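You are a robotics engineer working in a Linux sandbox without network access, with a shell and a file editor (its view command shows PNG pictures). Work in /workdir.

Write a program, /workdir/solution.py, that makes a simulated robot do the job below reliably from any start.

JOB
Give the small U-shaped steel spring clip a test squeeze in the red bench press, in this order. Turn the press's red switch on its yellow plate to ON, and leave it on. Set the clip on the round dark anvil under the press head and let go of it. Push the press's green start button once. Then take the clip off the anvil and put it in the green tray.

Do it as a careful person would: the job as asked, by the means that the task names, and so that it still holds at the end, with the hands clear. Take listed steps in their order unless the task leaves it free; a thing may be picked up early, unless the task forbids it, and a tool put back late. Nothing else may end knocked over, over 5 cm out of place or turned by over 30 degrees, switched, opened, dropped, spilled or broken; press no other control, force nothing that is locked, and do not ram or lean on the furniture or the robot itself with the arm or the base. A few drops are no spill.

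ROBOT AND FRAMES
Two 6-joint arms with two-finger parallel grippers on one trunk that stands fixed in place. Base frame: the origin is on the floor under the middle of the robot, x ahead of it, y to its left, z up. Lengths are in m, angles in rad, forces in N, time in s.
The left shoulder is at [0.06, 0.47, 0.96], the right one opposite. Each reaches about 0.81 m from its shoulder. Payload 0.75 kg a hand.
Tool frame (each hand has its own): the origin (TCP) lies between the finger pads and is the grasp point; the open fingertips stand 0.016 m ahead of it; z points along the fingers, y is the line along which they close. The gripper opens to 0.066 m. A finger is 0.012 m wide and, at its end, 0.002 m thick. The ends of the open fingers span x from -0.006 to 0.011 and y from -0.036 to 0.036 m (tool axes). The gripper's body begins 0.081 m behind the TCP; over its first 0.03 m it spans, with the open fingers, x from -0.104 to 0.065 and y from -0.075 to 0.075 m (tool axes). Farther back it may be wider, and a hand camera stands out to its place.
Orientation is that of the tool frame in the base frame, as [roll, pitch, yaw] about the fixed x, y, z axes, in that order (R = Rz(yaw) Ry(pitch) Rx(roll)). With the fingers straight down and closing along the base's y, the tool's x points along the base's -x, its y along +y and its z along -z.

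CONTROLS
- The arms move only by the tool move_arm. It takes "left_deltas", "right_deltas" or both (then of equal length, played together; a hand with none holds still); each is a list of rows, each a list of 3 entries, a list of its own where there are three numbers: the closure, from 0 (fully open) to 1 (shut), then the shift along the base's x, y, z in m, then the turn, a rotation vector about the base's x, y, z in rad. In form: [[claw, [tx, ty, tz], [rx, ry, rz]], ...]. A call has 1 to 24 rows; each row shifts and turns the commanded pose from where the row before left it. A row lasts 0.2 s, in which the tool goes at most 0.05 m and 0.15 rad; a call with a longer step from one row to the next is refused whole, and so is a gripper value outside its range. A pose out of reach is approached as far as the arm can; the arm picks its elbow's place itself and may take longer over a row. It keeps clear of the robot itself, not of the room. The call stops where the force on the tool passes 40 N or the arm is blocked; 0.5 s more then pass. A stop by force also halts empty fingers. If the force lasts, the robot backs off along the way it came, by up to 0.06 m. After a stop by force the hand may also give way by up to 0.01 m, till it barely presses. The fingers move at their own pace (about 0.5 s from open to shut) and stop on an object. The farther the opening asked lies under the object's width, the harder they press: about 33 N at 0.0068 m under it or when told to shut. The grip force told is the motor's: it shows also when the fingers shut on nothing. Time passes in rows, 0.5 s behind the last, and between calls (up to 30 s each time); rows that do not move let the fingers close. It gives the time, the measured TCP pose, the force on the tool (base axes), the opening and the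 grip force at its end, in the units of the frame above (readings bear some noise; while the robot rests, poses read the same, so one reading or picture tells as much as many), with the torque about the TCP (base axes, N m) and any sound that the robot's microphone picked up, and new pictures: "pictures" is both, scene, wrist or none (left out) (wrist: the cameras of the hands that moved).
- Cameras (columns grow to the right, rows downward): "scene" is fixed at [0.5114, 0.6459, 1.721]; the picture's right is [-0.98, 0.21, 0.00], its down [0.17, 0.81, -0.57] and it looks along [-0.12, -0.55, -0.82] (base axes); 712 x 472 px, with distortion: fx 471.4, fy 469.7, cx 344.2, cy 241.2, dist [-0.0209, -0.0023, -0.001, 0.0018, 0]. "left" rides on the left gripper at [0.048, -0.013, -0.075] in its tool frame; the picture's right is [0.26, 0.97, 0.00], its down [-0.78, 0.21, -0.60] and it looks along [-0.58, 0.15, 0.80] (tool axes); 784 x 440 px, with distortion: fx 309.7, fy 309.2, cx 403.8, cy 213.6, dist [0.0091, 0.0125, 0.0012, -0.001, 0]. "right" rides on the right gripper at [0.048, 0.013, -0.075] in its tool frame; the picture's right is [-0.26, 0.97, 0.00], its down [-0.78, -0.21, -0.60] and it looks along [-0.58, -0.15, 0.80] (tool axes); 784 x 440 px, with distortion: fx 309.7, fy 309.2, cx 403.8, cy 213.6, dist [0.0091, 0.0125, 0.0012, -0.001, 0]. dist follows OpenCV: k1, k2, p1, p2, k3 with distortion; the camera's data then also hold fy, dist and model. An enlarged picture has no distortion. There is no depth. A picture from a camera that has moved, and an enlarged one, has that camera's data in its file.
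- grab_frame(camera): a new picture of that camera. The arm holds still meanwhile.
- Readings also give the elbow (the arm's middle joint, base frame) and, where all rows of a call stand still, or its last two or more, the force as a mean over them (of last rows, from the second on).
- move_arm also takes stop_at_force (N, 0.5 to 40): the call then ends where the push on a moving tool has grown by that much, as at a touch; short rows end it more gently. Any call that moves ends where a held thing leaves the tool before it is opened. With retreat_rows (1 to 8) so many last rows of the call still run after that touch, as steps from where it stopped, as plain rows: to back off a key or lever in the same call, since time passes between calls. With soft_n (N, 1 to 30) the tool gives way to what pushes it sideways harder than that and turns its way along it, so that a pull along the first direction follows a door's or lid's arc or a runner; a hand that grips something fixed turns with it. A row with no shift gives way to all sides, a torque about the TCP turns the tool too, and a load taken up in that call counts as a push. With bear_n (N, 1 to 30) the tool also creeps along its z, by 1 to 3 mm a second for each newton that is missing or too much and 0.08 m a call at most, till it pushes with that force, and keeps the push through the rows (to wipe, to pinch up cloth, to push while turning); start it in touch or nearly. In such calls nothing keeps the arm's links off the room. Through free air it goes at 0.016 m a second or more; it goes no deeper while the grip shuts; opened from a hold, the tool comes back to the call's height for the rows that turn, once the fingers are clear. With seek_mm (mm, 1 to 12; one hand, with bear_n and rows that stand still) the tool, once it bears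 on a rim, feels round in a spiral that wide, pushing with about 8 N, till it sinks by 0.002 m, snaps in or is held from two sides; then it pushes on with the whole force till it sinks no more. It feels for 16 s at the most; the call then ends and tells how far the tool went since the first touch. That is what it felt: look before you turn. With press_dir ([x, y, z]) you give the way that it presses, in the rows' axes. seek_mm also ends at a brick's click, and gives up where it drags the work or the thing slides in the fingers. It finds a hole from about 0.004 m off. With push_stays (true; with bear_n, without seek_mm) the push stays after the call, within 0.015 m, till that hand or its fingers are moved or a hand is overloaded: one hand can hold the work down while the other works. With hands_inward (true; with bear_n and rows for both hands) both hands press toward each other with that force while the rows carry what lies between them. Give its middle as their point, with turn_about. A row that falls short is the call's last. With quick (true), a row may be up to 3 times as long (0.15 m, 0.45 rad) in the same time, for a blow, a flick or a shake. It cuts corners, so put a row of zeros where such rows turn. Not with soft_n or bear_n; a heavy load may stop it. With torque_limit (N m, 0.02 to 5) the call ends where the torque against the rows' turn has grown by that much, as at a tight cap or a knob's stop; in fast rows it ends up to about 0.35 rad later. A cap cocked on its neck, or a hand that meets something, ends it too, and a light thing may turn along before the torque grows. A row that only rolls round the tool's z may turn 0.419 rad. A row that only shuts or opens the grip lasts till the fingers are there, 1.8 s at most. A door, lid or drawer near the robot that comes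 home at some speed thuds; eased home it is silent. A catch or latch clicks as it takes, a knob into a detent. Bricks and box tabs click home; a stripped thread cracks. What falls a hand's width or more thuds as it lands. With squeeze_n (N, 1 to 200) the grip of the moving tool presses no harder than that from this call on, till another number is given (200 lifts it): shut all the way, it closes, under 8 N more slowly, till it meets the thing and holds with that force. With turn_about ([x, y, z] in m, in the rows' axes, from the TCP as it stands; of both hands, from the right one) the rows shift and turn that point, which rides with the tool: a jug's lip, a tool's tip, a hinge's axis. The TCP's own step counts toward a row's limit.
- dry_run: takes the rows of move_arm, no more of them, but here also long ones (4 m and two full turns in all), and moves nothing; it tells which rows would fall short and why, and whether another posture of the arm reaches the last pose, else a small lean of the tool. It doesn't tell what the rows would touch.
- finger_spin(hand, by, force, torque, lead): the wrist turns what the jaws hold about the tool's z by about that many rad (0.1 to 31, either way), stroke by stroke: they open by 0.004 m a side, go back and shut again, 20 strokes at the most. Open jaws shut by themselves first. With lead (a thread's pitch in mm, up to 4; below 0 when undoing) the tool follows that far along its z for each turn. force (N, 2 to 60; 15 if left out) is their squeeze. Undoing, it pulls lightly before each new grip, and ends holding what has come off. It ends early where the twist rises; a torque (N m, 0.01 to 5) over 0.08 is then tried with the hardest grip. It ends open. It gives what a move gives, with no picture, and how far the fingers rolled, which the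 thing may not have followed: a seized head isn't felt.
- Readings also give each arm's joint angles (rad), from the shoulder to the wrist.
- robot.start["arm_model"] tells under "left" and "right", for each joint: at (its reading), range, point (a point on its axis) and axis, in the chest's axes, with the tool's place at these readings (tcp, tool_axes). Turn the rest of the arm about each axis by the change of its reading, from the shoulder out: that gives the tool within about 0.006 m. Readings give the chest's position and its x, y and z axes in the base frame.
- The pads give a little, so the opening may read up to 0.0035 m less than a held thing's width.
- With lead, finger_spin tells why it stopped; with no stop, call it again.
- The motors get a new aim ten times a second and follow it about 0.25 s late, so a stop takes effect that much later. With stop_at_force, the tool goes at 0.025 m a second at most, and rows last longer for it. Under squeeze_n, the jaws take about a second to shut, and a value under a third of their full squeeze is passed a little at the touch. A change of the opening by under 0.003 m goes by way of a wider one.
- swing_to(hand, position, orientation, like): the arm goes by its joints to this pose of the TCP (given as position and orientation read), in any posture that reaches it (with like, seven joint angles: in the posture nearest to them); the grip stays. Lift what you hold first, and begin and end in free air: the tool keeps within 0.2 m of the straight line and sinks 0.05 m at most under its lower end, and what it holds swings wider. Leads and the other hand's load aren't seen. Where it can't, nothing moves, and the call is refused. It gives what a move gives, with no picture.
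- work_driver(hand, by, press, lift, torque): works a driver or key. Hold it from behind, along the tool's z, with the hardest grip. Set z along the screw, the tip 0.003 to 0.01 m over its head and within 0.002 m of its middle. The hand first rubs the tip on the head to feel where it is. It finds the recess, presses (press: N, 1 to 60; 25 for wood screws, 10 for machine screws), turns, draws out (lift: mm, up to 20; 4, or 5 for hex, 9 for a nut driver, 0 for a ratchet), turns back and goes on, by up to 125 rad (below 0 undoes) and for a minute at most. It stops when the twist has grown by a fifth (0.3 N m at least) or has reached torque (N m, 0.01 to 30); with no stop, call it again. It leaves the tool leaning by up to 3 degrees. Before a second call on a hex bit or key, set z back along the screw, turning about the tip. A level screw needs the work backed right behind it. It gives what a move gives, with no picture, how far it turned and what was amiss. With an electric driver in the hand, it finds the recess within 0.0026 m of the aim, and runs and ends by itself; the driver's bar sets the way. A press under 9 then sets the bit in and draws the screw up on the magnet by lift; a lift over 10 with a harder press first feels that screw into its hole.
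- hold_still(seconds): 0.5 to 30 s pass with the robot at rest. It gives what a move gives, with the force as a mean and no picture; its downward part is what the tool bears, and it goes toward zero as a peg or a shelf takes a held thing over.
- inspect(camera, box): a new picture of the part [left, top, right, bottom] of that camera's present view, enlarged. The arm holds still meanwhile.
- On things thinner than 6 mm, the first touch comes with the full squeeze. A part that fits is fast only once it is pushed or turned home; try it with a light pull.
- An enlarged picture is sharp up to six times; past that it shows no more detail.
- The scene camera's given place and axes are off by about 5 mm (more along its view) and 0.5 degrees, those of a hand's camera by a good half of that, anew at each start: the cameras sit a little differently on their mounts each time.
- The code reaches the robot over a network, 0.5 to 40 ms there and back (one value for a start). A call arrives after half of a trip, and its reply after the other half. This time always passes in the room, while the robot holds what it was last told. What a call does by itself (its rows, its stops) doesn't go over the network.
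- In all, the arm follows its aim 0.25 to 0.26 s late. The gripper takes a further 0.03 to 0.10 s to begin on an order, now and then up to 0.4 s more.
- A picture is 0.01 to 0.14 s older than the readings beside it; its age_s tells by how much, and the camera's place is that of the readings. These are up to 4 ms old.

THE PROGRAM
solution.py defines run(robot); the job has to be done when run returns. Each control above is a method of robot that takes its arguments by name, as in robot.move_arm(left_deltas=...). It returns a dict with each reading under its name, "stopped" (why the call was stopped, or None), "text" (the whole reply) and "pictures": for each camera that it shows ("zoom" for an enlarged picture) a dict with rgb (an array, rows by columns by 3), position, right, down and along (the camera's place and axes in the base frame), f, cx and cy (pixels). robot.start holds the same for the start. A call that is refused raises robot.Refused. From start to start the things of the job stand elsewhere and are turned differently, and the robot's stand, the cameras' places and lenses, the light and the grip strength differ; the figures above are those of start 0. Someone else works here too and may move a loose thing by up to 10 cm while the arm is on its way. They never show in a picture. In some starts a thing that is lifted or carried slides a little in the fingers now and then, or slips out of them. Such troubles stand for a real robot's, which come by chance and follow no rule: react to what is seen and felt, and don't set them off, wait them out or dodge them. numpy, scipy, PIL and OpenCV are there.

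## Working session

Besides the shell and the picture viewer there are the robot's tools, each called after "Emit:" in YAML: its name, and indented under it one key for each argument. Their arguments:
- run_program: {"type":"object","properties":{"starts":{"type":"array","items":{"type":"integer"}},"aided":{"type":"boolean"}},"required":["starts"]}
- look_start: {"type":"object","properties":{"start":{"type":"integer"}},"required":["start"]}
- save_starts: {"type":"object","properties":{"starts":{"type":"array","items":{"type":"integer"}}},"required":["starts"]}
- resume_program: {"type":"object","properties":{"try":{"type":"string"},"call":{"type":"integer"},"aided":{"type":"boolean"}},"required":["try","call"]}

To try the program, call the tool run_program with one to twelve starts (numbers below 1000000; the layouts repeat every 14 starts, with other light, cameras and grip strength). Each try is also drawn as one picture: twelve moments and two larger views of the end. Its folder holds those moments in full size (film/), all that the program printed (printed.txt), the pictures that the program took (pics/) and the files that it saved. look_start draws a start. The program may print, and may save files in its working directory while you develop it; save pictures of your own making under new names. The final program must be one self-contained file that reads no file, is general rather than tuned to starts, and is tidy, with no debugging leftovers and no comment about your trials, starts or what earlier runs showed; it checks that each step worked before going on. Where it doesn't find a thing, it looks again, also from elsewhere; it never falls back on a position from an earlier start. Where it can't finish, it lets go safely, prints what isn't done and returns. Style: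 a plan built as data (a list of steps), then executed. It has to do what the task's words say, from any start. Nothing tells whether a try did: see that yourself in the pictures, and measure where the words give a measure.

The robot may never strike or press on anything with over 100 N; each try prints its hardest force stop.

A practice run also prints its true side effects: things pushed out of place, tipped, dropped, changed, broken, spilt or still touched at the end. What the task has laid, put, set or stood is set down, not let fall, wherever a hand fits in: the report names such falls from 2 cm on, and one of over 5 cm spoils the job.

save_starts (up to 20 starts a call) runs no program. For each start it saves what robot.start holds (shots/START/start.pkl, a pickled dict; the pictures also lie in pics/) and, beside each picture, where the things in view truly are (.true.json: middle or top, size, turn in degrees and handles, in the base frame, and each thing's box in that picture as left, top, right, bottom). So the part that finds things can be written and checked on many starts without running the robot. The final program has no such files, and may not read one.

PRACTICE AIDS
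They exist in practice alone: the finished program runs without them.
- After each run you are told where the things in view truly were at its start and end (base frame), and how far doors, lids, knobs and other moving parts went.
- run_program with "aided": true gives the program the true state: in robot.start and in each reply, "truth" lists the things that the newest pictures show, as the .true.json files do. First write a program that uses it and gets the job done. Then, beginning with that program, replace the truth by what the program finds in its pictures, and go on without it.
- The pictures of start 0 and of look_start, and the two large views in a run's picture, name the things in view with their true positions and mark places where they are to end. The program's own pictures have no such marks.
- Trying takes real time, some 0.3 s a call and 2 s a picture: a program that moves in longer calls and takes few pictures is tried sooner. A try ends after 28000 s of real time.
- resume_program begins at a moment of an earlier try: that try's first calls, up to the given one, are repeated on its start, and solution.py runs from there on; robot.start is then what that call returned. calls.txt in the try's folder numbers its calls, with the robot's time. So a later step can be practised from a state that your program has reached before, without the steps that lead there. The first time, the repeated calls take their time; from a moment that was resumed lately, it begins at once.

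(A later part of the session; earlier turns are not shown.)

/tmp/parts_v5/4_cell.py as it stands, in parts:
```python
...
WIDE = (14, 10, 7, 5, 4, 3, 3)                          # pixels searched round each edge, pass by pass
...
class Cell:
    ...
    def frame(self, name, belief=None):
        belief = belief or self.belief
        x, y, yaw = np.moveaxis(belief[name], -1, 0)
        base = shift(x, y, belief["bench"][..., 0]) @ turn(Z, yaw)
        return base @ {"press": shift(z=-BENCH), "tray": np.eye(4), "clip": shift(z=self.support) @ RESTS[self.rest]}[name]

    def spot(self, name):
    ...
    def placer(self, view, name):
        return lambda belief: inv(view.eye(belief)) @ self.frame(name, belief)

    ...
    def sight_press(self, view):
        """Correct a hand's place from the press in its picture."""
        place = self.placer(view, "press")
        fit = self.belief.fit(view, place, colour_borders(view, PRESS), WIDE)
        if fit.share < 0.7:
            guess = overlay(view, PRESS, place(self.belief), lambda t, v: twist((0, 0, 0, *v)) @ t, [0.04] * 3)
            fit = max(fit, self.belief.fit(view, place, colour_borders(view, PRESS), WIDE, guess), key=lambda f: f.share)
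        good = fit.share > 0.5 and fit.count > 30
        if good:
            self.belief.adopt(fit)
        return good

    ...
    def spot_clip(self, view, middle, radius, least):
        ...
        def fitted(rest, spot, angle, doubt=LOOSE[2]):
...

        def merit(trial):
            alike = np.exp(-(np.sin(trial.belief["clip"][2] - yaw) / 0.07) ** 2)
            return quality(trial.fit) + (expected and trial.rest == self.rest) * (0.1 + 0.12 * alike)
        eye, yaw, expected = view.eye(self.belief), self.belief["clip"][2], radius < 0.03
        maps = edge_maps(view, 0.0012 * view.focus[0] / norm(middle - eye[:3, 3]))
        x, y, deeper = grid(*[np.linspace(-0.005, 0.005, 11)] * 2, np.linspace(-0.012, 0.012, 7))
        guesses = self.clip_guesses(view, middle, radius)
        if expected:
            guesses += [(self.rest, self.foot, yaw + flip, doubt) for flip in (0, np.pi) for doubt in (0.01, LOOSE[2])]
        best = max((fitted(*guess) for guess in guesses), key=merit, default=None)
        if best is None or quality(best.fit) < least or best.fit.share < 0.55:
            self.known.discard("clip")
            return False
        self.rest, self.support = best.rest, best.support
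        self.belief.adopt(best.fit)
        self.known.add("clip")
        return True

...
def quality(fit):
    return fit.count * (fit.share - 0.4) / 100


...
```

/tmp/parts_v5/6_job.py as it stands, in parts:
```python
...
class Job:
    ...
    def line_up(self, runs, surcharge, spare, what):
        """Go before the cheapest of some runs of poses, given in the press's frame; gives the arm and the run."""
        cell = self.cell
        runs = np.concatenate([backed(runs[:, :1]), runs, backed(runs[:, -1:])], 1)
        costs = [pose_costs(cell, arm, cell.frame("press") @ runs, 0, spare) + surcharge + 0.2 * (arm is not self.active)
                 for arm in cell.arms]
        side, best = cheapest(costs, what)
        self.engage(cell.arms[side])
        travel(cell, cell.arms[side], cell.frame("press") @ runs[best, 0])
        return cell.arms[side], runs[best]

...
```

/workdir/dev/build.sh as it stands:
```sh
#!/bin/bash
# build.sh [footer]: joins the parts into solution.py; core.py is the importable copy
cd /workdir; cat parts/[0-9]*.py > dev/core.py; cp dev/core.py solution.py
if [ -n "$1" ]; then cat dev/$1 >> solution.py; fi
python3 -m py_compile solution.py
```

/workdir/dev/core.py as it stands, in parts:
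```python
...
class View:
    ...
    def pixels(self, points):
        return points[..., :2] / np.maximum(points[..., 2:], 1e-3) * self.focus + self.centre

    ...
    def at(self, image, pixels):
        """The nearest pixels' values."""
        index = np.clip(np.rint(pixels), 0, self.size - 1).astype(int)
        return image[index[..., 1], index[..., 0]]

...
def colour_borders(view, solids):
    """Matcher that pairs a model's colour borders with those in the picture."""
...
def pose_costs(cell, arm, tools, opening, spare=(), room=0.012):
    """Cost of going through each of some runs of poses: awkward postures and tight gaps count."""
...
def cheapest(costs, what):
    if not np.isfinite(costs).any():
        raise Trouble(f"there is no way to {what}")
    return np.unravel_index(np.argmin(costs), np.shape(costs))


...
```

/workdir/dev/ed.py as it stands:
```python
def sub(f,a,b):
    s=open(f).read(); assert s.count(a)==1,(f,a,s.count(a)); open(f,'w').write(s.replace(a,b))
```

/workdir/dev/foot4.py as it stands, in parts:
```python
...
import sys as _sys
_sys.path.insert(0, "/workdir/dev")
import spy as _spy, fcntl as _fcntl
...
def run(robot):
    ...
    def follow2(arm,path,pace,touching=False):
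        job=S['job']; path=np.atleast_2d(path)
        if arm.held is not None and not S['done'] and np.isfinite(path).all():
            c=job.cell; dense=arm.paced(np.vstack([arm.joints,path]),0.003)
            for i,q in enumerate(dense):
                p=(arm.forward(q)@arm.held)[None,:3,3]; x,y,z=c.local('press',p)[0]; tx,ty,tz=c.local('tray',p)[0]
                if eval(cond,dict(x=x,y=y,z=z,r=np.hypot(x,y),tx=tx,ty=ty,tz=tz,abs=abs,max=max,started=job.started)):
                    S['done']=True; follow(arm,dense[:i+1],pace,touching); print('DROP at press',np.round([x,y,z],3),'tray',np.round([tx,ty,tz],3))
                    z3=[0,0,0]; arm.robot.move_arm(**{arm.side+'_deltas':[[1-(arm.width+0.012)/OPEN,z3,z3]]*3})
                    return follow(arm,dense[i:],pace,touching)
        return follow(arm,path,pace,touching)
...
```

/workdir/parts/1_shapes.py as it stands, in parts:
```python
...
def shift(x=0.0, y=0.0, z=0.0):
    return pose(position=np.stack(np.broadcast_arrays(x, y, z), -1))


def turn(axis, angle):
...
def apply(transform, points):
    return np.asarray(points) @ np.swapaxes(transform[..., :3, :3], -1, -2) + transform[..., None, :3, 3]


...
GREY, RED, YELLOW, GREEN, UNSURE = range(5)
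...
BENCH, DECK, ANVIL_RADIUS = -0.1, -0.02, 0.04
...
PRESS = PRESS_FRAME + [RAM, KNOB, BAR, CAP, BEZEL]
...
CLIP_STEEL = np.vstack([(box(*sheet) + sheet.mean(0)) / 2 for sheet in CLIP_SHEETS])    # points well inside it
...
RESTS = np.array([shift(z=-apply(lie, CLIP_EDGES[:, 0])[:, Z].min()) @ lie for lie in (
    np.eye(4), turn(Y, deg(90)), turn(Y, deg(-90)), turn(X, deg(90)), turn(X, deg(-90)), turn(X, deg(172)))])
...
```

View /tmp/v.png

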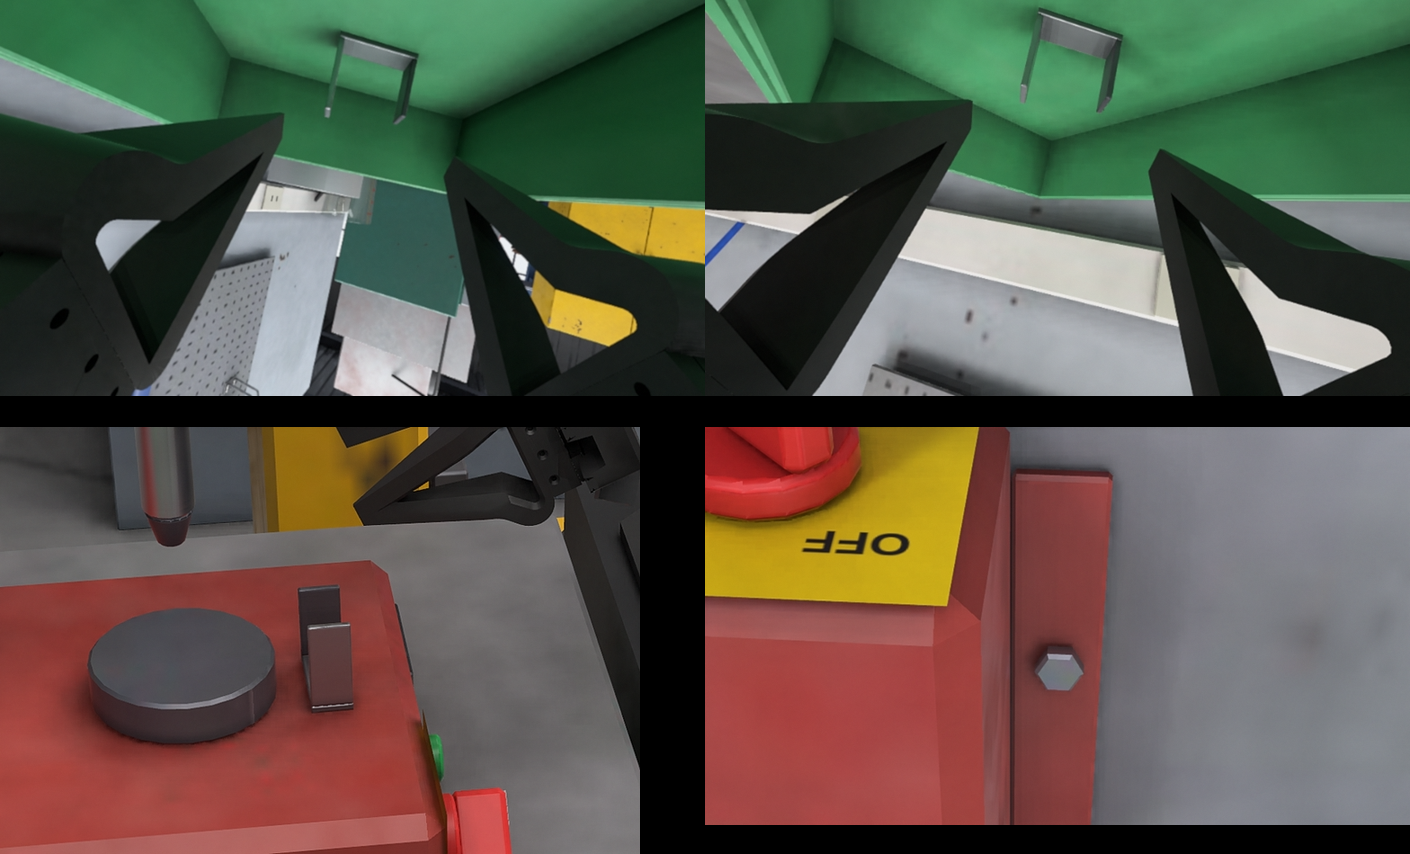

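```bash
cd /workdir; cat > /tmp/e.py <<'EOF'
import sys; sys.path.insert(0,'/workdir/dev')
from ed import sub
sub('parts/4_cell.py','''        def merit(trial):
            alike = np.exp(-(np.sin(trial.belief["clip"][2] - yaw) / 0.07) ** 2)
            return quality(trial.fit) + (expected and trial.rest == self.rest) * (0.1 + 0.12 * alike)
''','''        def plausible(trial):
            steel = view.pixels(apply(trial.placer(view, "clip")(trial.belief), CLIP_STEEL))
            return quality(trial.fit) > least and trial.fit.share > 0.55 and (view.at(view.colours, steel) == GREY).sum() > 2

        def merit(trial):
            unturned = np.exp(-(np.sin(trial.belief["clip"][2] - yaw) / 0.07) ** 2)
            return quality(trial.fit) + (expected and trial.rest == self.rest) * (0.1 + 0.12 * unturned)
''')
sub('parts/4_cell.py','''        best = max((fitted(*guess) for guess in guesses), key=merit, default=None)
        if best is None or quality(best.fit) < least or best.fit.share < 0.55:
''','''        best = max(filter(plausible, itertools.starmap(fitted, guesses)), key=merit, default=None)
        if best is None:
''')
sub('parts/4_cell.py','''            steel = view.pixels(apply(trial.placer(view, "clip")(trial.belief), CLIP_STEEL))
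            return quality(trial.fit) > least and trial.fit.share > 0.55 and (view.at(view.colours, steel) == GREY).sum() > 2
''','''            colours = view.at(view.colours, view.pixels(apply(trial.placer(view, "clip")(trial.belief), CLIP_STEEL)))
            return quality(trial.fit) > least and trial.fit.share > 0.55 and (colours == GREY).sum() > 2
''')
sub('parts/4_cell.py','''        base = shift(x, y, belief["bench"][..., 0]) @ turn(Z, yaw)
        return base @ {"press": shift(z=-BENCH), "tray": np.eye(4), "clip": shift(z=self.support) @ RESTS[self.rest]}[name]
''','''        above = {"press": shift(z=-BENCH), "tray": np.eye(4), "clip": shift(z=self.support) @ RESTS[self.rest]}
        return shift(x, y, belief["bench"][..., 0]) @ turn(Z, yaw) @ above[name]
''')
sub('parts/4_cell.py','''        place = self.placer(view, "press")
        fit = self.belief.fit(view, place, colour_borders(view, PRESS), WIDE)
''','''        place, match = self.placer(view, "press"), colour_borders(view, PRESS)
        fit = self.belief.fit(view, place, match, WIDE)
''')
sub('parts/4_cell.py','''self.belief.fit(view, place, colour_borders(view, PRESS), WIDE, guess)''','''self.belief.fit(view, place, match, WIDE, guess)''')
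sub('parts/6_job.py','''        costs = [pose_costs(cell, arm, cell.frame("press") @ runs, 0, spare) + surcharge + 0.2 * (arm is not self.active)
                 for arm in cell.arms]
        side, best = cheapest(costs, what)
''','''        costs = [pose_costs(cell, arm, cell.frame("press") @ runs, 0, spare) + 0.2 * (arm is not self.active)
                 for arm in cell.arms]
        side, best = cheapest(costs + surcharge, what)
''')
EOF
python3 /tmp/e.py; bash dev/build.sh foot4.py; awk 'length>120{print FILENAME": "FNR": "length}' parts/*.py; awk '/set the clip on the anvil/{f=1} f' runs/022_start48/log.txt | sed -n '60,100p' | cut -c1-150;  awk '/put the clip in the tray/{f=1} f' runs/022_start51/log.txt | grep -E "PLAN|==|held|clip #|PRINT|stopped" | cut -c1-170
```

```text
 265 c65  106.9 travel left (0.50,0.05,1.02) h-81 d55 q[ 36  36  50  26  70 -49]
 274 c66  111.1      move_arm l 17 claw 0.00 w 66.0 F [-19.2  15.1  -5.5] 
 278 c67  112.4      move_arm l 4 claw 0.00 w 66.0 F [-0.7 -0.3 -7. ] 
 278 c67  112.4   settled [-0.  -0.2 -3.7] [0.3 0.5 0.1]
 280 c68  112.4 press #29 True ['0.81/283'] moved [-1.  -0.1  0.1] [0.1 0.2 0.1] dq [ 0.5 -0.   0.  -0.7 -1.6 -3.3] lens [ 0.4 -0.5  1. ] t0.1
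 282 c68  112.4 clip #29 left False q -0.10 0.34 177 rest 1  t1.4
 282 c68  112.4 PRINT Trouble, trying to set the clip on the anvil: the clip is not where it should be.
 282 c68  112.4 == recover
 282 c68  112.4 ===== set the clip on the anvil
 285 c69  112.4 tray [720.8 299.3  42.7] ['0.94/139'] t3.4
 285 c69  112.4 == locate_clip
 291 c71  112.4 clip #32 None False q 0.02 0.41 153 rest 1  t2.0
 294 c72  112.4 == look_by_hand
 294 c72  112.4 travel left (0.24,0.47,1.17) h0 d90 q[  0 -29  96   0 113   0]
 300 c73  120.5      move_arm l 17 claw 0.00 w 66.0 F [ 8.1 -1.   7.9] 
 300 c73  120.5   settled [-3.3 -2.3 -8. ] [-0.2  2.3 -0.1]
 300 c73  120.5 travel right (0.34,-0.11,1.06) h15 d50 q[ 65   1  98 -35  58  62]
 305 c74  124.1      move_arm r 14 claw 0.00 w 66.2 F [0.5 0.4 5.5] 
 305 c74  124.1   settled [8.8 0.2 8.1] [ 1.1 -0.1 -2.3]
 308 c75  124.1 press #34 True ['0.95/427'] moved [1.4 0.4 0.3] [ 0.1 -0.2  0. ] dq [-2.  -0.8  0.7  3.8 -0.1  0.3] lens [-1.8  2.4  0.1] t0.1
 314 c76  124.1 clip #35 right False q 0.22 0.55 146 rest 1  t4.0
 323 c78  124.1 clip #37 None True q 0.43 0.85 95 rest 1 err [-1.4  3.   0. ] yaw 36.6 (true [ 52.  69. -11.] 62.0 tilt 90) t2.1
 327 c79  124.1 clip #38 None True q 0.52 0.94 97 rest 1 err [-1.4  2.4  0. ] yaw 36.4 (true [ 52.  69. -11.] 62.0 tilt 90) t0.9
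 328 c79  124.1 PLAN left w44 (0.56,0.01,0.96) h-82 d25 q[ 31  48  57  70  49 -88] -> (0.40,0.13,0.89) h-150 d65 q[36 36 73 23 83 60] tot 7.5 t0.5
 328 c79  124.1 == pick
 328 c79  124.1 travel right (0.24,-0.47,1.17) h0 d90 q[  0 -29  96   0 113   0]
 335 c80  135.5      move_arm r 14 claw 0.00 w 66.2 F [ 0.2  1.4 -8.3] 
 335 c80  135.5   settled [-2.5  5.9 -9.1] [0.2 1.  1.4]
 335 c80  135.5 travel left (0.55,0.07,0.99) h-82 d25 q[ 25  37  70  71  53 -93]
 342 c81  140.2      move_arm l 19 claw 0.00 w 66.0 F [-17.5   8.9   0.5] 
 344 c82  141.5      move_arm l 4 claw 0.00 w 66.0 F [-3.7  1.  -5.9] 
 344 c82  141.5   settled [-0.1  1.3  2.2] [ 0.2 -0.4 -0.1]
 346 c83  141.5 press #39 True ['0.86/217'] moved [ 0.8  0.9 -0.4] [ 0.1 -0.2  0.1] dq [ 0.4 -0.1  0.1 -0.7 -1.7 -3.5] lens [ 0.4 -0.5  1. ] t0.1
 347 c83  141.5 clip #39 left True q 0.42 0.72 130 rest 1 err [-0.5  0.5  0. ] yaw 35.5 (true [ 52.  69. -11.] 62.0 tilt 90) t0.9
 351 c84  144.5      move_arm l 7 claw 0.00 w 66.0 F [-19.7  11.5   0.2] 
 351 c84  144.5   settled [-0.5 -0.6 -0.4] [ 0.   0.2 -0.4]
 353 c85  144.5 press #40 True ['0.73/150'] moved [-0.  -0.2  0.2] [0. 0. 0.] dq [ 0.4 -0.1  0.2 -0.7 -1.7 -3.5] lens [ 0.3 -0.5  1. ] t0.1
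 353 c85  144.5 clip #40 left True q 0.57 0.87 121 rest 1 err [-0.6  0.1  0. ] yaw 35.6 (true [ 52.  69. -11.] 62.0 tilt 90) t0.9
 359 c86  147.4      move_arm l 6 claw 0.00 w 66.0 F [-22.   14.9   2.9] 
 359 c86  147.4   settled [-0.2 -1.1  1.3] [0.1 0.  0.4]
 363 c87  149.2      move_arm l 2 claw 1.00 w 42.9 F [-20.8  11.6   1.3] 
 331 c86  144.6 ===== put the clip in the tray
 334 c87  144.6 PLAN right w44 (0.50,-0.12,0.99) h-1 d25 q[ 53  23  93 -79  49 104] -> (0.38,0.08,0.89) h15 d25 q[ 74  47  72 -79  52 108] tot 5.5 t0.7
 334 c87  144.6 == pick
 343 c90  148.6 clip #27 right True q 0.68 0.76 189 rest 0 err [-0.   0.4  0. ] yaw -0.2 (true [ 0.  1. 21.] -180.0 tilt 0) t1.1
 351 c92  151.7 clip #28 right True q 0.81 0.83 188 rest 0 err [-0.1  0.5  0. ] yaw -0.1 (true [ 0.  1. 21.] -180.0 tilt 0) t1.1
 368 c95  158.7 PRINT DROP at press [-0.  0.  0.] tray [ 0.  -0.5  0.1]
 373 c97  161.6 PRINT Trouble, trying to put the clip in the tray: the clip has slipped.
 373 c97  161.6 == recover
 377 c99  163.8 ===== put the clip in the tray
 379 c100 163.8 == locate_clip
 384 c102 163.8 clip #31 None True q 0.61 0.81 149 rest 1 err [-1.4  1.9  0. ] yaw 43.6 (true [-73.   4. -11.] 139.0 tilt 90) t2.1
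 389 c103 163.8 clip #32 None True q 0.66 0.84 150 rest 1 err [-1.5  1.2  0. ] yaw 43.7 (true [-73.   4. -11.] 139.0 tilt 90) t0.9
 390 c103 163.8 PLAN right w44 (0.42,-0.12,0.95) h3 d35 q[ 60  17 105 -70  47 -76] -> (0.38,0.08,0.89) h30 d55 q[ 65  44  62 -27  48  49] tot 6.6 t0.6
 390 c103 163.8 == pick
 413 c108 178.3 clip #33 right True q 0.79 0.80 197 rest 1 err [-0.7  0.2  0. ] yaw 44.3 (true [-73.   4. -11.] 139.0 tilt 90) t1.2
 419 c110 181.7 clip #34 right True q 0.91 0.86 196 rest 1 err [-0.5  0.1  0. ] yaw 44.3 (true [-73.   4. -11.] 139.0 tilt 90) t1.1
 436 c114 190.2 == put
 469 c119 203.9 held #35 True q 0.73 0.91 144 slid [0.9 0.  0.7] [-0.  -1.8  0. ] t0.4
 476 c121 206.4 held #36 True q 0.74 0.92 142 slid [ 0.   0.  -0.2] [-0.  0.  0.] t0.4
 491 c126 214.3 clip #37 right True q 0.78 0.83 184 rest 0 err [-0.3 -0.6  0. ] yaw 0.2 (true [-118.  201.  -79.] 30.0 tilt 0) t1.0
 495 c127 214.3 PLAN left w44 (0.39,0.08,0.90) h30 d45 q[ 66  38  76 -46  77 111] -> (0.73,0.32,0.90) h-34 d45 q[  7  50  53  30  40 -44] tot 0.8 t0.5
 495 c127 214.3 == pick
 518 c132 227.4 clip #39 left True q 0.98 0.93 187 rest 0 err [-0.4 -0.2  0. ] yaw 0.2 (true [-118.  201.  -79.] 30.0 tilt 0) t1.1
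 526 c134 230.7 clip #40 left True q 0.97 0.89 198 rest 0 err [ 0.3 -0.5  0. ] yaw 0.2 (true [-118.  201.  -79.] 30.0 tilt 0) t1.1
 541 c137 238.4 == put
 578 c144 252.2 held #42 True q 0.79 0.95 143 slid [-0.3 -0.  -1.1] [-0.  -0.7  0. ] t0.3
 585 c146 255.0 held #43 True q 0.78 0.94 144 slid [-0.1 -0.   0.2] [-0.   0.5  0. ] t0.3
 601 c151 262.0 clip #44 left True q 0.90 0.85 198 rest 0 err [1.9 0.1 0. ] yaw -0.0 (true [226. 438. -75.] -34.0 tilt 0) t1.1
 605 c152 262.0 ===== clear the hands
 611 c153 267.4 PRINT Done.
```

```bash
cd /workdir; cat > dev/queue.txt <<'EOF'
started and abs(tx)<0.165 and abs(ty)<0.115
not started and r<0.028
started and r>0.022
not started and abs(y)<0.15 and x>-0.15
started and r>0.085
started and abs(tx)<0.15 and abs(ty)<0.1
EOF
sed -i "s/np.round(\[x,y,z\],3),'tray',np.round(\[tx,ty,tz\],3)/np.round([x,y,z],3).tolist(),'tray',np.round([tx,ty,tz],3).tolist()/" dev/foot4.py; bash dev/build.sh foot4.py
```

```text
(no output)
```

Emit:
run_program:
  starts: [52,53,54,55,61,63]
  aided: true

```text
start 52: the program ran to its end; ended at 355 s after 193 calls; force stops 0; side effects: none; picture: runs/023_start52/film.png
truly, at the start (base frame, m): rivet press power switch middle [0.397, -0.155, 0.9], turned to 0.0 degrees (shut 0.0, open 90.0); u-shaped spacer middle [0.38, 0.179, 0.881], turned -69.0 degrees; rivet anvil top [0.51, -0.22, 0.96], turned -90.0 degrees; rivet press start button middle [0.403, -0.225, 0.893], slid to -0.0 (shut 0.0, open 0.004); kit tray top [0.757, 0.294, 0.864], turned -54.0 degrees; rivet snap middle [0.51, -0.22, 1.101], slid to 0.0 (shut 0.0, open 0.054)
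truly, at the end (base frame, m): rivet press power switch middle [0.397, -0.155, 0.9], turned to 90.0 degrees (shut 0.0, open 90.0); u-shaped spacer middle [0.733, 0.321, 0.885], turned 141.0 degrees; rivet press start button middle [0.403, -0.225, 0.893], slid to -0.0 (shut 0.0, open 0.004); kit tray top [0.757, 0.294, 0.864], turned -54.0 degrees; rivet snap middle [0.51, -0.22, 1.101], slid to 0.0 (shut 0.0, open 0.054)
truly, parts that move: rivet press power switch turns from 0 (shut) to 90 (open) degrees: 0 at the start, 0 to 90 on the way, 90 at the end; rivet press start button slides from 0 (shut) to 4 (open) mm: -0 at the start, -0 to 4 on the way, -0 at the end; rivet snap slides from 0 (shut) to 54 (open) mm: 0 at the start, 0 to 52.3 on the way, 0 at the end; hinge leaves drawer slides from 0 (shut) to 368 (open) mm: 0 at the start, 0 to 0 on the way, 0 at the end; u bolts drawer slides from 0 (shut) to 368 (open) mm: 0 at the start, 0 to 0 on the way, 0 at the end; packing cupboard door turns from 0 (shut) to 110 (open) degrees: 0 at the start, 0 to 0 on the way, 0 at the end
SCENARIO started and abs(tx)<0.165 and abs(ty)<0.115
DROP at press [0.07, 0.561, 0.06] tray [-0.139, -0.114, 0.16]
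Trouble, trying to put the clip in the tray: the clip has slipped.
Done.

start 53: the program ran to its end; ended at 251 s after 151 calls; force stops 0; side effects: none; picture: runs/023_start53/film.png
truly, at the start (base frame, m): rivet press power switch middle [0.397, -0.105, 0.9], turned to 0.0 degrees (shut 0.0, open 90.0); u-shaped spacer middle [0.563, 0.146, 0.881], turned -26.0 degrees; rivet anvil top [0.51, -0.17, 0.96], turned -90.0 degrees; rivet press start button middle [0.403, -0.175, 0.893], slid to -0.0 (shut 0.0, open 0.004); kit tray top [0.773, 0.32, 0.864], turned 0.0 degrees; rivet snap middle [0.51, -0.17, 1.101], slid to 0.0 (shut 0.0, open 0.054)
truly, at the end (base frame, m): rivet press power switch middle [0.397, -0.105, 0.9], turned to 90.0 degrees (shut 0.0, open 90.0); u-shaped spacer middle [0.693, 0.328, 0.885], turned -1.0 degrees; rivet anvil top [0.51, -0.17, 0.96], turned -90.0 degrees; rivet press start button middle [0.403, -0.175, 0.893], slid to -0.0 (shut 0.0, open 0.004); kit tray top [0.773, 0.32, 0.864], turned 0.0 degrees; rivet snap middle [0.51, -0.17, 1.101], slid to 0.0 (shut 0.0, open 0.054)
truly, parts that move: rivet press power switch turns from 0 (shut) to 90 (open) degrees: 0 at the start, 0 to 90 on the way, 90 at the end; rivet press start button slides from 0 (shut) to 4 (open) mm: -0 at the start, -0 to 4 on the way, -0 at the end; rivet snap slides from 0 (shut) to 54 (open) mm: 0 at the start, 0 to 52.3 on the way, 0 at the end; hinge leaves drawer slides from 0 (shut) to 368 (open) mm: 0 at the start, 0 to 0 on the way, 0 at the end; u bolts drawer slides from 0 (shut) to 368 (open) mm: 0 at the start, 0 to 0 on the way, 0 at the end
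SCENARIO started and r>0.085
DROP at press [-0.073, 0.043, 0.062] tray [-0.334, -0.452, 0.162]
Trouble, trying to put the clip in the tray: the clip has slipped.
Done.

start 54: the program ran to its end; ended at 265 s after 167 calls; force stops 0; side effects: none; picture: runs/023_start54/film.png
truly, at the start (base frame, m): rivet press power switch middle [0.397, -0.155, 0.9], turned to 0.0 degrees (shut 0.0, open 90.0); u-shaped spacer middle [0.508, -0.041, 0.881], turned -50.0 degrees; rivet anvil top [0.51, -0.22, 0.96], turned -90.0 degrees; rivet press start button middle [0.403, -0.225, 0.893], slid to -0.0 (shut 0.0, open 0.004); kit tray top [0.544, 0.201, 0.864], turned 51.0 degrees; rivet snap middle [0.51, -0.22, 1.101], slid to 0.0 (shut 0.0, open 0.054)
truly, at the end (base frame, m): rivet press power switch middle [0.397, -0.155, 0.9], turned to 90.0 degrees (shut 0.0, open 90.0); u-shaped spacer middle [0.55, 0.199, 0.885], turned 171.0 degrees; rivet anvil top [0.51, -0.22, 0.96], turned -90.0 degrees; rivet press start button middle [0.403, -0.225, 0.893], slid to -0.0 (shut 0.0, open 0.004); kit tray top [0.544, 0.201, 0.864], turned 51.0 degrees; rivet snap middle [0.51, -0.22, 1.101], slid to 0.0 (shut 0.0, open 0.054)
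truly, parts that move: rivet press power switch turns from 0 (shut) to 90 (open) degrees: 0 at the start, 0 to 90 on the way, 90 at the end; rivet press start button slides from 0 (shut) to 4 (open) mm: -0 at the start, -0 to 4 on the way, -0 at the end; rivet snap slides from 0 (shut) to 54 (open) mm: 0 at the start, 0 to 52.3 on the way, 0 at the end; hinge leaves drawer slides from 0 (shut) to 368 (open) mm: 0 at the start, 0 to 0 on the way, 0 at the end; u bolts drawer slides from 0 (shut) to 368 (open) mm: 0 at the start, 0 to 0 on the way, 0 at the end
SCENARIO started and abs(tx)<0.15 and abs(ty)<0.1
DROP at press [-0.066, 0.312, 0.025] tray [-0.148, 0.011, 0.125]
Trouble, trying to put the clip in the tray: the clip has slipped.
Done.

start 55: the program ran to its end; ended at 351 s after 186 calls; force stops 0; side effects: none; picture: runs/023_start55/film.png
truly, at the start (base frame, m): rivet press power switch middle [0.397, -0.055, 0.9], turned to 0.0 degrees (shut 0.0, open 90.0); u-shaped spacer middle [0.362, 0.175, 0.881], turned -116.0 degrees; rivet anvil top [0.51, -0.12, 0.96], turned -90.0 degrees; rivet press start button middle [0.403, -0.125, 0.893], slid to -0.0 (shut 0.0, open 0.004); kit tray top [0.64, 0.369, 0.864], turned 97.0 degrees; rivet snap middle [0.51, -0.12, 1.101], slid to 0.0 (shut 0.0, open 0.054)
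truly, at the end (base frame, m): rivet press power switch middle [0.397, -0.055, 0.9], turned to 90.0 degrees (shut 0.0, open 90.0); u-shaped spacer middle [0.679, 0.331, 0.885], turned -53.0 degrees; rivet anvil top [0.51, -0.12, 0.96], turned -90.0 degrees; rivet press start button middle [0.403, -0.125, 0.893], slid to -0.0 (shut 0.0, open 0.004); kit tray top [0.64, 0.369, 0.864], turned 97.0 degrees
truly, parts that move: rivet press power switch turns from 0 (shut) to 90 (open) degrees: 0 at the start, 0 to 90 on the way, 90 at the end; rivet press start button slides from 0 (shut) to 4 (open) mm: -0 at the start, -0 to 4 on the way, -0 at the end; rivet snap slides from 0 (shut) to 54 (open) mm: 0 at the start, 0 to 52.3 on the way, 0 at the end; hinge leaves drawer slides from 0 (shut) to 368 (open) mm: 0 at the start, 0 to 0 on the way, 0 at the end; u bolts drawer slides from 0 (shut) to 368 (open) mm: 0 at the start, 0 to 0 on the way, 0 at the end
SCENARIO not started and abs(y)<0.15 and x>-0.15
Trouble, trying to set the clip on the anvil: the left arm was stopped in row 15 (left hand): the held thing left the tool; the commanded pose is now the measured one.
Trouble, trying to set the clip on the anvil: the right arm was stopped in row 12 (right hand): the held thing left the tool; the commanded pose is now the measured one.
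DROP at press [-0.149, 0.114, -0.006] tray [-0.341, 0.322, 0.094]
Trouble, trying to set the clip on the anvil: the clip has slipped.
Done.

start 61: the program ran to its end; ended at 333 s after 179 calls; force stops 0; side effects: none; picture: runs/023_start61/film.png
truly, at the start (base frame, m): rivet press power switch middle [0.497, -0.155, 0.9], turned to 0.0 degrees (shut 0.0, open 90.0); u-shaped spacer middle [0.531, 0.148, 0.881], turned -107.0 degrees; rivet anvil top [0.61, -0.22, 0.96], turned -90.0 degrees; rivet press start button middle [0.503, -0.225, 0.893], slid to -0.0 (shut 0.0, open 0.004); kit tray top [0.77, 0.347, 0.864], turned -114.0 degrees; rivet snap middle [0.61, -0.22, 1.101], slid to 0.0 (shut 0.0, open 0.054)
truly, at the end (base frame, m): rivet press power switch middle [0.497, -0.155, 0.9], turned to 90.0 degrees (shut 0.0, open 90.0); u-shaped spacer middle [0.752, 0.312, 0.885], turned -24.0 degrees; rivet anvil top [0.61, -0.22, 0.96], turned -90.0 degrees; rivet press start button middle [0.503, -0.225, 0.893], slid to -0.0 (shut 0.0, open 0.004); kit tray top [0.771, 0.347, 0.864], turned -114.0 degrees
truly, parts that move: rivet press power switch turns from 0 (shut) to 90 (open) degrees: 0 at the start, 0 to 90 on the way, 90 at the end; rivet press start button slides from 0 (shut) to 4 (open) mm: -0 at the start, -0 to 4 on the way, -0 at the end; rivet snap slides from 0 (shut) to 54 (open) mm: 0 at the start, 0 to 52.3 on the way, 0 at the end; hinge leaves drawer slides from 0 (shut) to 368 (open) mm: 0 at the start, 0 to 0 on the way, 0 at the end; u bolts drawer slides from 0 (shut) to 368 (open) mm: 0 at the start, 0 to 0 on the way, 0 at the end
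SCENARIO not started and r<0.028
DROP at press [-0.026, -0.0, 0.039] tray [-0.597, -0.059, 0.139]
Trouble, trying to set the clip on the anvil: the clip has slipped.
Done.

start 63: the program ran to its end; ended at 332 s after 207 calls; force stops 0; side effects: none; picture: runs/023_start63/film.png
truly, at the start (base frame, m): rivet press power switch middle [0.397, -0.155, 0.9], turned to 0.0 degrees (shut 0.0, open 90.0); u-shaped spacer middle [0.561, -0.056, 0.881], turned 70.0 degrees; rivet anvil top [0.51, -0.22, 0.96], turned -90.0 degrees; rivet press start button middle [0.403, -0.225, 0.893], slid to -0.0 (shut 0.0, open 0.004); kit tray top [0.631, 0.297, 0.864], turned 175.0 degrees; rivet snap middle [0.51, -0.22, 1.101], slid to 0.0 (shut 0.0, open 0.054)
truly, at the end (base frame, m): rivet press power switch middle [0.397, -0.155, 0.9], turned to 90.0 degrees (shut 0.0, open 90.0); u-shaped spacer middle [0.631, 0.3, 0.885], turned -5.0 degrees; rivet anvil top [0.51, -0.22, 0.96], turned -90.0 degrees; rivet press start button middle [0.403, -0.225, 0.893], slid to -0.0 (shut 0.0, open 0.004); kit tray top [0.631, 0.297, 0.864], turned 175.0 degrees; rivet snap middle [0.51, -0.22, 1.101], slid to 0.0 (shut 0.0, open 0.054)
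truly, parts that move: rivet press power switch turns from 0 (shut) to 90 (open) degrees: 0 at the start, 0 to 90 on the way, 90 at the end; rivet press start button slides from 0 (shut) to 4 (open) mm: -0 at the start, -0 to 4 on the way, -0 at the end; rivet snap slides from 0 (shut) to 54 (open) mm: 0 at the start, 0 to 52.3 on the way, 0 at the end; hinge leaves drawer slides from 0 (shut) to 368 (open) mm: 0 at the start, 0 to 0 on the way, 0 at the end; u bolts drawer slides from 0 (shut) to 368 (open) mm: 0 at the start, 0 to 0 on the way, 0 at the end
SCENARIO started and r>0.022
Trouble, trying to turn the switch to ON: the switch is not seen at ON.
DROP at press [-0.024, -0.0, 0.041] tray [-0.097, -0.531, 0.141]
Trouble, trying to put the clip in the tray: the clip has slipped.
Trouble, trying to put the clip in the tray: the right arm was stopped in row 9 (right hand): the held thing left the tool; the commanded pose is now the measured one.
Done.
```

```bash
cd /workdir; for s in 52 55 61 63; do echo "### $s"; grep -E "PLAN|=====|look_by|clip #.*(None|False)|PRINT|switch #" runs/023_start$s/log.txt | cut -c1-165; done
```

```text
### 52
   0 c0     0.0 ===== find the press, the tray and the clip
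  27 c7     7.2 clip #4 None False q -0.12 0.34 191 rest 0  t3.3
  33 c9     7.2 clip #6 None False q -0.23 0.27 183 rest 0  t1.1
  39 c11    7.2 clip #8 None False q -0.06 0.37 197 rest 0  t1.9
  46 c13    7.2 clip #10 None True q 0.85 0.83 197 rest 0 err [-0.8  7.3  0. ] yaw 0.6 (true [-130.  399.  -79.] -69.0 tilt 0) t1.1
  49 c14    7.2 clip #11 None True q 0.99 0.90 198 rest 0 err [-0.8  7.4  0. ] yaw 0.5 (true [-130.  399.  -79.] -69.0 tilt 0) t0.9
  49 c14    7.2 ===== turn the switch to ON
  73 c20   27.7 switch #13 -44 true 0.0
 103 c34   43.3 switch #14 46 true 90.0
 103 c34   43.3 ===== set the clip on the anvil
 106 c35   43.3 PLAN left w44 (0.38,0.17,0.90) h-68 d75 q[ 40  13 106  10  48 -34] -> (0.39,0.04,0.90) h0 d75 q[ 57  36  68 -14  68  61] tot 4.9 t0.7
 208 c59   89.4 PLAN right w44 (0.38,0.04,0.89) h1 d25 q[ 75  47  71 -74  65 111] -> (0.50,-0.22,0.99) h-0 d25 q[ 44   9 114 -91  39 114] tot 1.6 t0.3
 304 c82  131.9 ===== push the start button
 330 c93  146.7 ===== wait for the ram to rise
 341 c95  153.6 ===== put the clip in the tray
 344 c96  153.6 PLAN right w44 (0.50,-0.22,1.00) h-0 d25 q[ 44  10 113 -90  39 113] -> (0.38,0.04,0.90) h0 d25 q[ 75  48  69 -73  66 110] tot 6.3 t1.2
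 419 c118 188.3 PLAN left w44 (0.38,0.04,0.89) h0 d45 q[ 68  31  90 -54  54 -81] -> (0.72,0.33,0.90) h-39 d45 q[  5  48  56  36  42 126] tot 1.6 t0.4
 512 c134 237.6 PRINT DROP at press [0.07, 0.561, 0.06] tray [-0.139, -0.114, 0.16]
 519 c136 241.3 PRINT Trouble, trying to put the clip in the tray: the clip has slipped.
 523 c138 243.6 ===== put the clip in the tray
 529 c141 243.6 clip #43 None True q 0.79 0.83 183 rest 1 err [-4.4  2.5  0. ] yaw 159.0 (true [-55. 747. -91.] 178.0 tilt 90) t1.3
 532 c142 243.6 clip #44 None True q 1.01 0.95 183 rest 1 err [-4.3  2.1  0. ] yaw 158.9 (true [-55. 747. -91.] 178.0 tilt 90) t0.7
 533 c142 243.6 PLAN left w44 (0.46,0.53,0.88) h157 d55 q[ -1  37  77 -14  98 -22] -> (0.39,0.23,0.89) h-120 d35 q[  14   28  102   53   79 -131] tot 7.7 t0.7
 629 c167 290.0 PLAN left w44 (0.38,0.22,0.89) h61 d45 q[ 56  30  91 -39  85 -50] -> (0.72,0.33,0.90) h-39 d45 q[  5  48  56  36  42 126] tot 1.5 t0.8
 745 c191 342.6 ===== clear the hands
 762 c193 354.7 PRINT Done.
### 55
   0 c0     0.0 ===== find the press, the tray and the clip
  25 c7     7.4 clip #4 None True q 0.92 0.89 189 rest 0 err [-2.2  4.3  0. ] yaw 0.8 (true [-148.  295.  -79.] -116.0 tilt 0) t1.9
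  29 c8     7.4 clip #5 None True q 1.05 0.96 189 rest 0 err [-1.9  4.4  0. ] yaw 0.7 (true [-148.  295.  -79.] -116.0 tilt 0) t1.0
  29 c8     7.4 ===== turn the switch to ON
  52 c13   22.6 switch #7 -44 true 0.0
  86 c28   39.4 switch #8 42 true 90.0
  86 c28   39.4 ===== set the clip on the anvil
  89 c29   39.4 PLAN left w44 (0.36,0.17,0.90) h-115 d85 q[ 42  18  98   5  63 -76] -> (0.40,0.08,0.90) h15 d85 q[51 34 70 -5 73 67] tot 4.8 t0.8
 154 c41   72.1 PRINT Trouble, trying to set the clip on the anvil: the left arm was stopped in row 15 (left hand): the held thing left the tool; the commanded pose 
 158 c43   74.8 ===== set the clip on the anvil
 164 c46   74.8 clip #15 None True q 0.88 0.91 171 rest 2 err [-1.9  4.   0. ] yaw 79.3 (true [-62. 293. -91.] 59.0 tilt 90) t1.4
 167 c47   74.8 clip #16 None True q 0.92 0.93 175 rest 2 err [-1.7  3.8  0. ] yaw 79.5 (true [-62. 293. -91.] 59.0 tilt 90) t0.9
 168 c47   74.8 PLAN left w44 (0.45,0.17,0.88) h138 d85 q[37 35 72  0 78 -4] -> (0.39,0.08,0.88) h45 d85 q[ 52  37  69  -5  74 -82] tot 14.0 t0.5
 249 c67  108.5 PLAN right w44 (0.39,0.08,0.88) h45 d65 q[61 48 53 -8 55 19] -> (0.50,-0.12,0.98) h-0 d25 q[ 53  23  96 -82  47 -73] tot 2.5 t0.3
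 295 c77  133.7 PRINT Trouble, trying to set the clip on the anvil: the right arm was stopped in row 12 (right hand): the held thing left the tool; the commanded pos
 298 c79  135.9 ===== set the clip on the anvil
 305 c82  135.9 clip #27 None True q 0.65 0.76 184 rest 0 err [-0.9  2.3  0. ] yaw -0.2 (true [-153.  172.  -79.] 48.0 tilt 0) t2.4
 311 c83  135.9 clip #28 None True q 0.95 0.91 186 rest 0 err [-1.2  2.7  0. ] yaw -0.7 (true [-153.  172.  -79.] 48.0 tilt 0) t1.3
 311 c83  135.9 PLAN right w44 (0.36,0.05,0.90) h47 d25 q[  66   31  103 -135   24  146] -> (0.51,-0.12,1.00) h0 d25 q[ 53  23  94 -80  47 104] tot 3.0 t0.4
 349 c92  158.8 PRINT DROP at press [-0.149, 0.114, -0.006] tray [-0.341, 0.322, 0.094]
 356 c94  163.3 PRINT Trouble, trying to set the clip on the anvil: the clip has slipped.
 359 c96  165.8 ===== set the clip on the anvil
 366 c99  165.8 clip #33 None True q 0.92 0.88 193 rest 1 err [-1.4  3.5  0. ] yaw -77.0 (true [-111.  159.  -91.] 124.0 tilt 90) t2.2
 370 c100 165.8 clip #34 None True q 0.83 0.83 195 rest 1 err [-1.4  3.1  0. ] yaw -76.9 (true [-111.  159.  -91.] 124.0 tilt 90) t0.8
 370 c100 165.8 PLAN left w44 (0.40,0.04,0.88) h-133 d65 q[ 42  44  60  26  77 -97] -> (0.50,-0.11,0.98) h-30 d25 q[  60   52   44  -53   34 -118] tot 4.6 t0.3
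 469 c122 214.3 ===== push the start button
 517 c135 244.9 ===== wait for the ram to rise
 529 c137 251.7 ===== put the clip in the tray
 533 c138 251.7 PLAN right w44 (0.51,-0.11,0.98) h-30 d25 q[ 57  41  64 -66  81 -77] -> (0.39,0.08,0.88) h30 d65 q[ 63  51  47 -15  62  38] tot 15.1 t2.7
 634 c161 297.4 PLAN left w44 (0.38,0.07,0.87) h30 d45 q[ 67  41  75 -46  76 -66] -> (0.68,0.34,0.89) h-53 d45 q[  1  44  66  47  49 -76] tot 2.8 t0.8
 747 c185 345.4 ===== clear the hands
 754 c186 351.0 PRINT Done.
### 61
   0 c0     0.0 ===== find the press, the tray and the clip
  24 c6     7.1 clip #4 None True q 0.93 0.88 191 rest 0 err [-3.5  2.8  0. ] yaw 0.9 (true [-79. 368. -79.] -107.0 tilt 0) t2.8
  29 c7     7.1 clip #5 None True q 0.97 0.91 191 rest 0 err [-3.3  2.6  0. ] yaw 0.9 (true [-79. 368. -79.] -107.0 tilt 0) t1.0
  29 c7     7.1 ===== turn the switch to ON
  53 c13   21.6 switch #7 -44 true 0.0
  83 c26   37.6 switch #8 28 true 72.7
 111 c37   52.8 switch #9 42 true 90.0
 111 c37   52.8 ===== set the clip on the anvil
 113 c38   52.8 PLAN left w44 (0.53,0.16,0.89) h-106 d45 q[19 46 62 47 76 79] -> (0.48,0.04,0.89) h15 d45 q[ 58  48  58 -47  67 -90] tot 5.6 t0.4
 256 c68  119.5 PLAN right w44 (0.49,0.04,0.90) h15 d25 q[ 61  47  71 -83  41 105] -> (0.61,-0.22,1.00) h-0 d25 q[ 34  23  93 -85  31 100] tot 2.0 t0.2
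 319 c82  153.6 PRINT DROP at press [-0.026, -0.0, 0.039] tray [-0.597, -0.059, 0.139]
 323 c84  156.3 PRINT Trouble, trying to set the clip on the anvil: the clip has slipped.
 331 c87  161.2 ===== set the clip on the anvil
 339 c90  161.2 clip #23 None False q 0.01 0.40 163 rest 0  t2.9
 343 c91  161.2 == look_by_hand
 364 c95  167.1 PLAN right w44 (0.52,-0.24,0.97) h-1 d25 q[ 39  13 115 -99  37 -59] -> (0.61,-0.22,0.99) h-15 d25 q[ 39  29  84 -76  49 -80] tot 1.2 t0.4
 430 c114 204.3 ===== push the start button
 467 c127 225.0 ===== wait for the ram to rise
 478 c129 231.9 ===== put the clip in the tray
 481 c130 231.9 PLAN right w44 (0.61,-0.22,1.00) h-15 d25 q[ 38  29  83 -76  49  99] -> (0.49,0.03,0.90) h15 d25 q[ 61  47  72 -84  41 105] tot 13.8 t1.1
 548 c149 261.8 PLAN left w44 (0.49,0.04,0.89) h15 d45 q[ 58  48  57 -47  67 -91] -> (0.75,0.31,0.90) h-24 d45 q[ 10  53  48  16  36 157] tot 2.0 t0.6
 681 c176 324.4 ===== clear the hands
 695 c179 333.4 PRINT Done.
### 63
   0 c0     0.0 ===== find the press, the tray and the clip
  29 c6     8.6 clip #4 None True q 0.75 0.79 192 rest 0 err [-0.6 -1.   0. ] yaw 0.4 (true [ 51. 164. -79.] 70.0 tilt 0) t1.6
  34 c7     8.6 clip #5 None True q 0.87 0.84 196 rest 0 err [-0.4 -1.1  0. ] yaw 0.2 (true [ 51. 164. -79.] 70.0 tilt 0) t1.2
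  34 c7     8.6 ===== turn the switch to ON
  57 c12   24.0 switch #7 -44 true 0.0
  89 c26   40.3 switch #8 30 true 75.4
 124 c41   58.9 switch #9 34 true 80.1
 124 c41   58.9 PRINT Trouble, trying to turn the switch to ON: the switch is not seen at ON.
 124 c41   58.9 ===== turn the switch to ON
 142 c45   68.6 switch #10 36 true 80.1
 170 c58   83.0 switch #11 46 true 90.0
 170 c58   83.0 ===== set the clip on the anvil
 172 c59   83.0 PLAN left w18 (0.53,-0.04,0.89) h-19 d35 q[ 55  52  57 -56  36  73] -> (0.46,0.01,0.89) h-90 d35 q[ 36  40  80  69  45 -99] tot 7.9 t0.5
 294 c89  135.9 PLAN right w44 (0.47,-0.02,0.89) h-1 d25 q[ 64  44  77 -79  57 112] -> (0.50,-0.22,0.99) h-1 d25 q[ 43  11 113 -91  39 113] tot 1.6 t0.4
 376 c111 177.2 ===== push the start button
 397 c121 191.2 ===== wait for the ram to rise
 407 c123 198.1 ===== put the clip in the tray
 410 c124 198.1 PLAN right w44 (0.51,-0.22,0.99) h-1 d25 q[ 43  11 113 -91  39 113] -> (0.39,-0.02,0.89) h-15 d25 q[ 73  46  73 -69  77 116] tot 5.2 t0.8
 433 c132 210.4 PRINT DROP at press [-0.024, -0.0, 0.041] tray [-0.097, -0.531, 0.141]
 440 c134 213.7 PRINT Trouble, trying to put the clip in the tray: the clip has slipped.
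 445 c136 216.4 ===== put the clip in the tray
 448 c138 216.4 == look_by_hand
 466 c143 220.8 PLAN right w44 (0.44,-0.24,0.98) h-2 d45 q[ 44   2 116 -52  39  81] -> (0.39,0.09,0.90) h90 d45 q[ 52  45  63  41  42 -63] tot 3.9 t0.5
 492 c150 237.4 PRINT Trouble, trying to put the clip in the tray: the right arm was stopped in row 9 (right hand): the held thing left the tool; the commanded pose 
 496 c152 239.7 ===== put the clip in the tray
 499 c154 239.7 == look_by_hand
 514 c158 241.8 PLAN right w44 (0.44,-0.25,0.97) h1 d55 q[  40    1  113  -33   42 -121] -> (0.38,-0.02,0.89) h-15 d55 q[ 66  41  68 -37  70 -87] tot 3.9 t0.5
 582 c176 277.4 PLAN left w44 (0.39,-0.02,0.90) h-17 d65 q[ 62  40  65 -20  59  53] -> (0.63,0.30,0.90) h-6 d65 q[19 37 69 -7 50 17] tot 0.3 t0.6
 688 c206 326.9 ===== clear the hands
 694 c207 331.7 PRINT Done.
```

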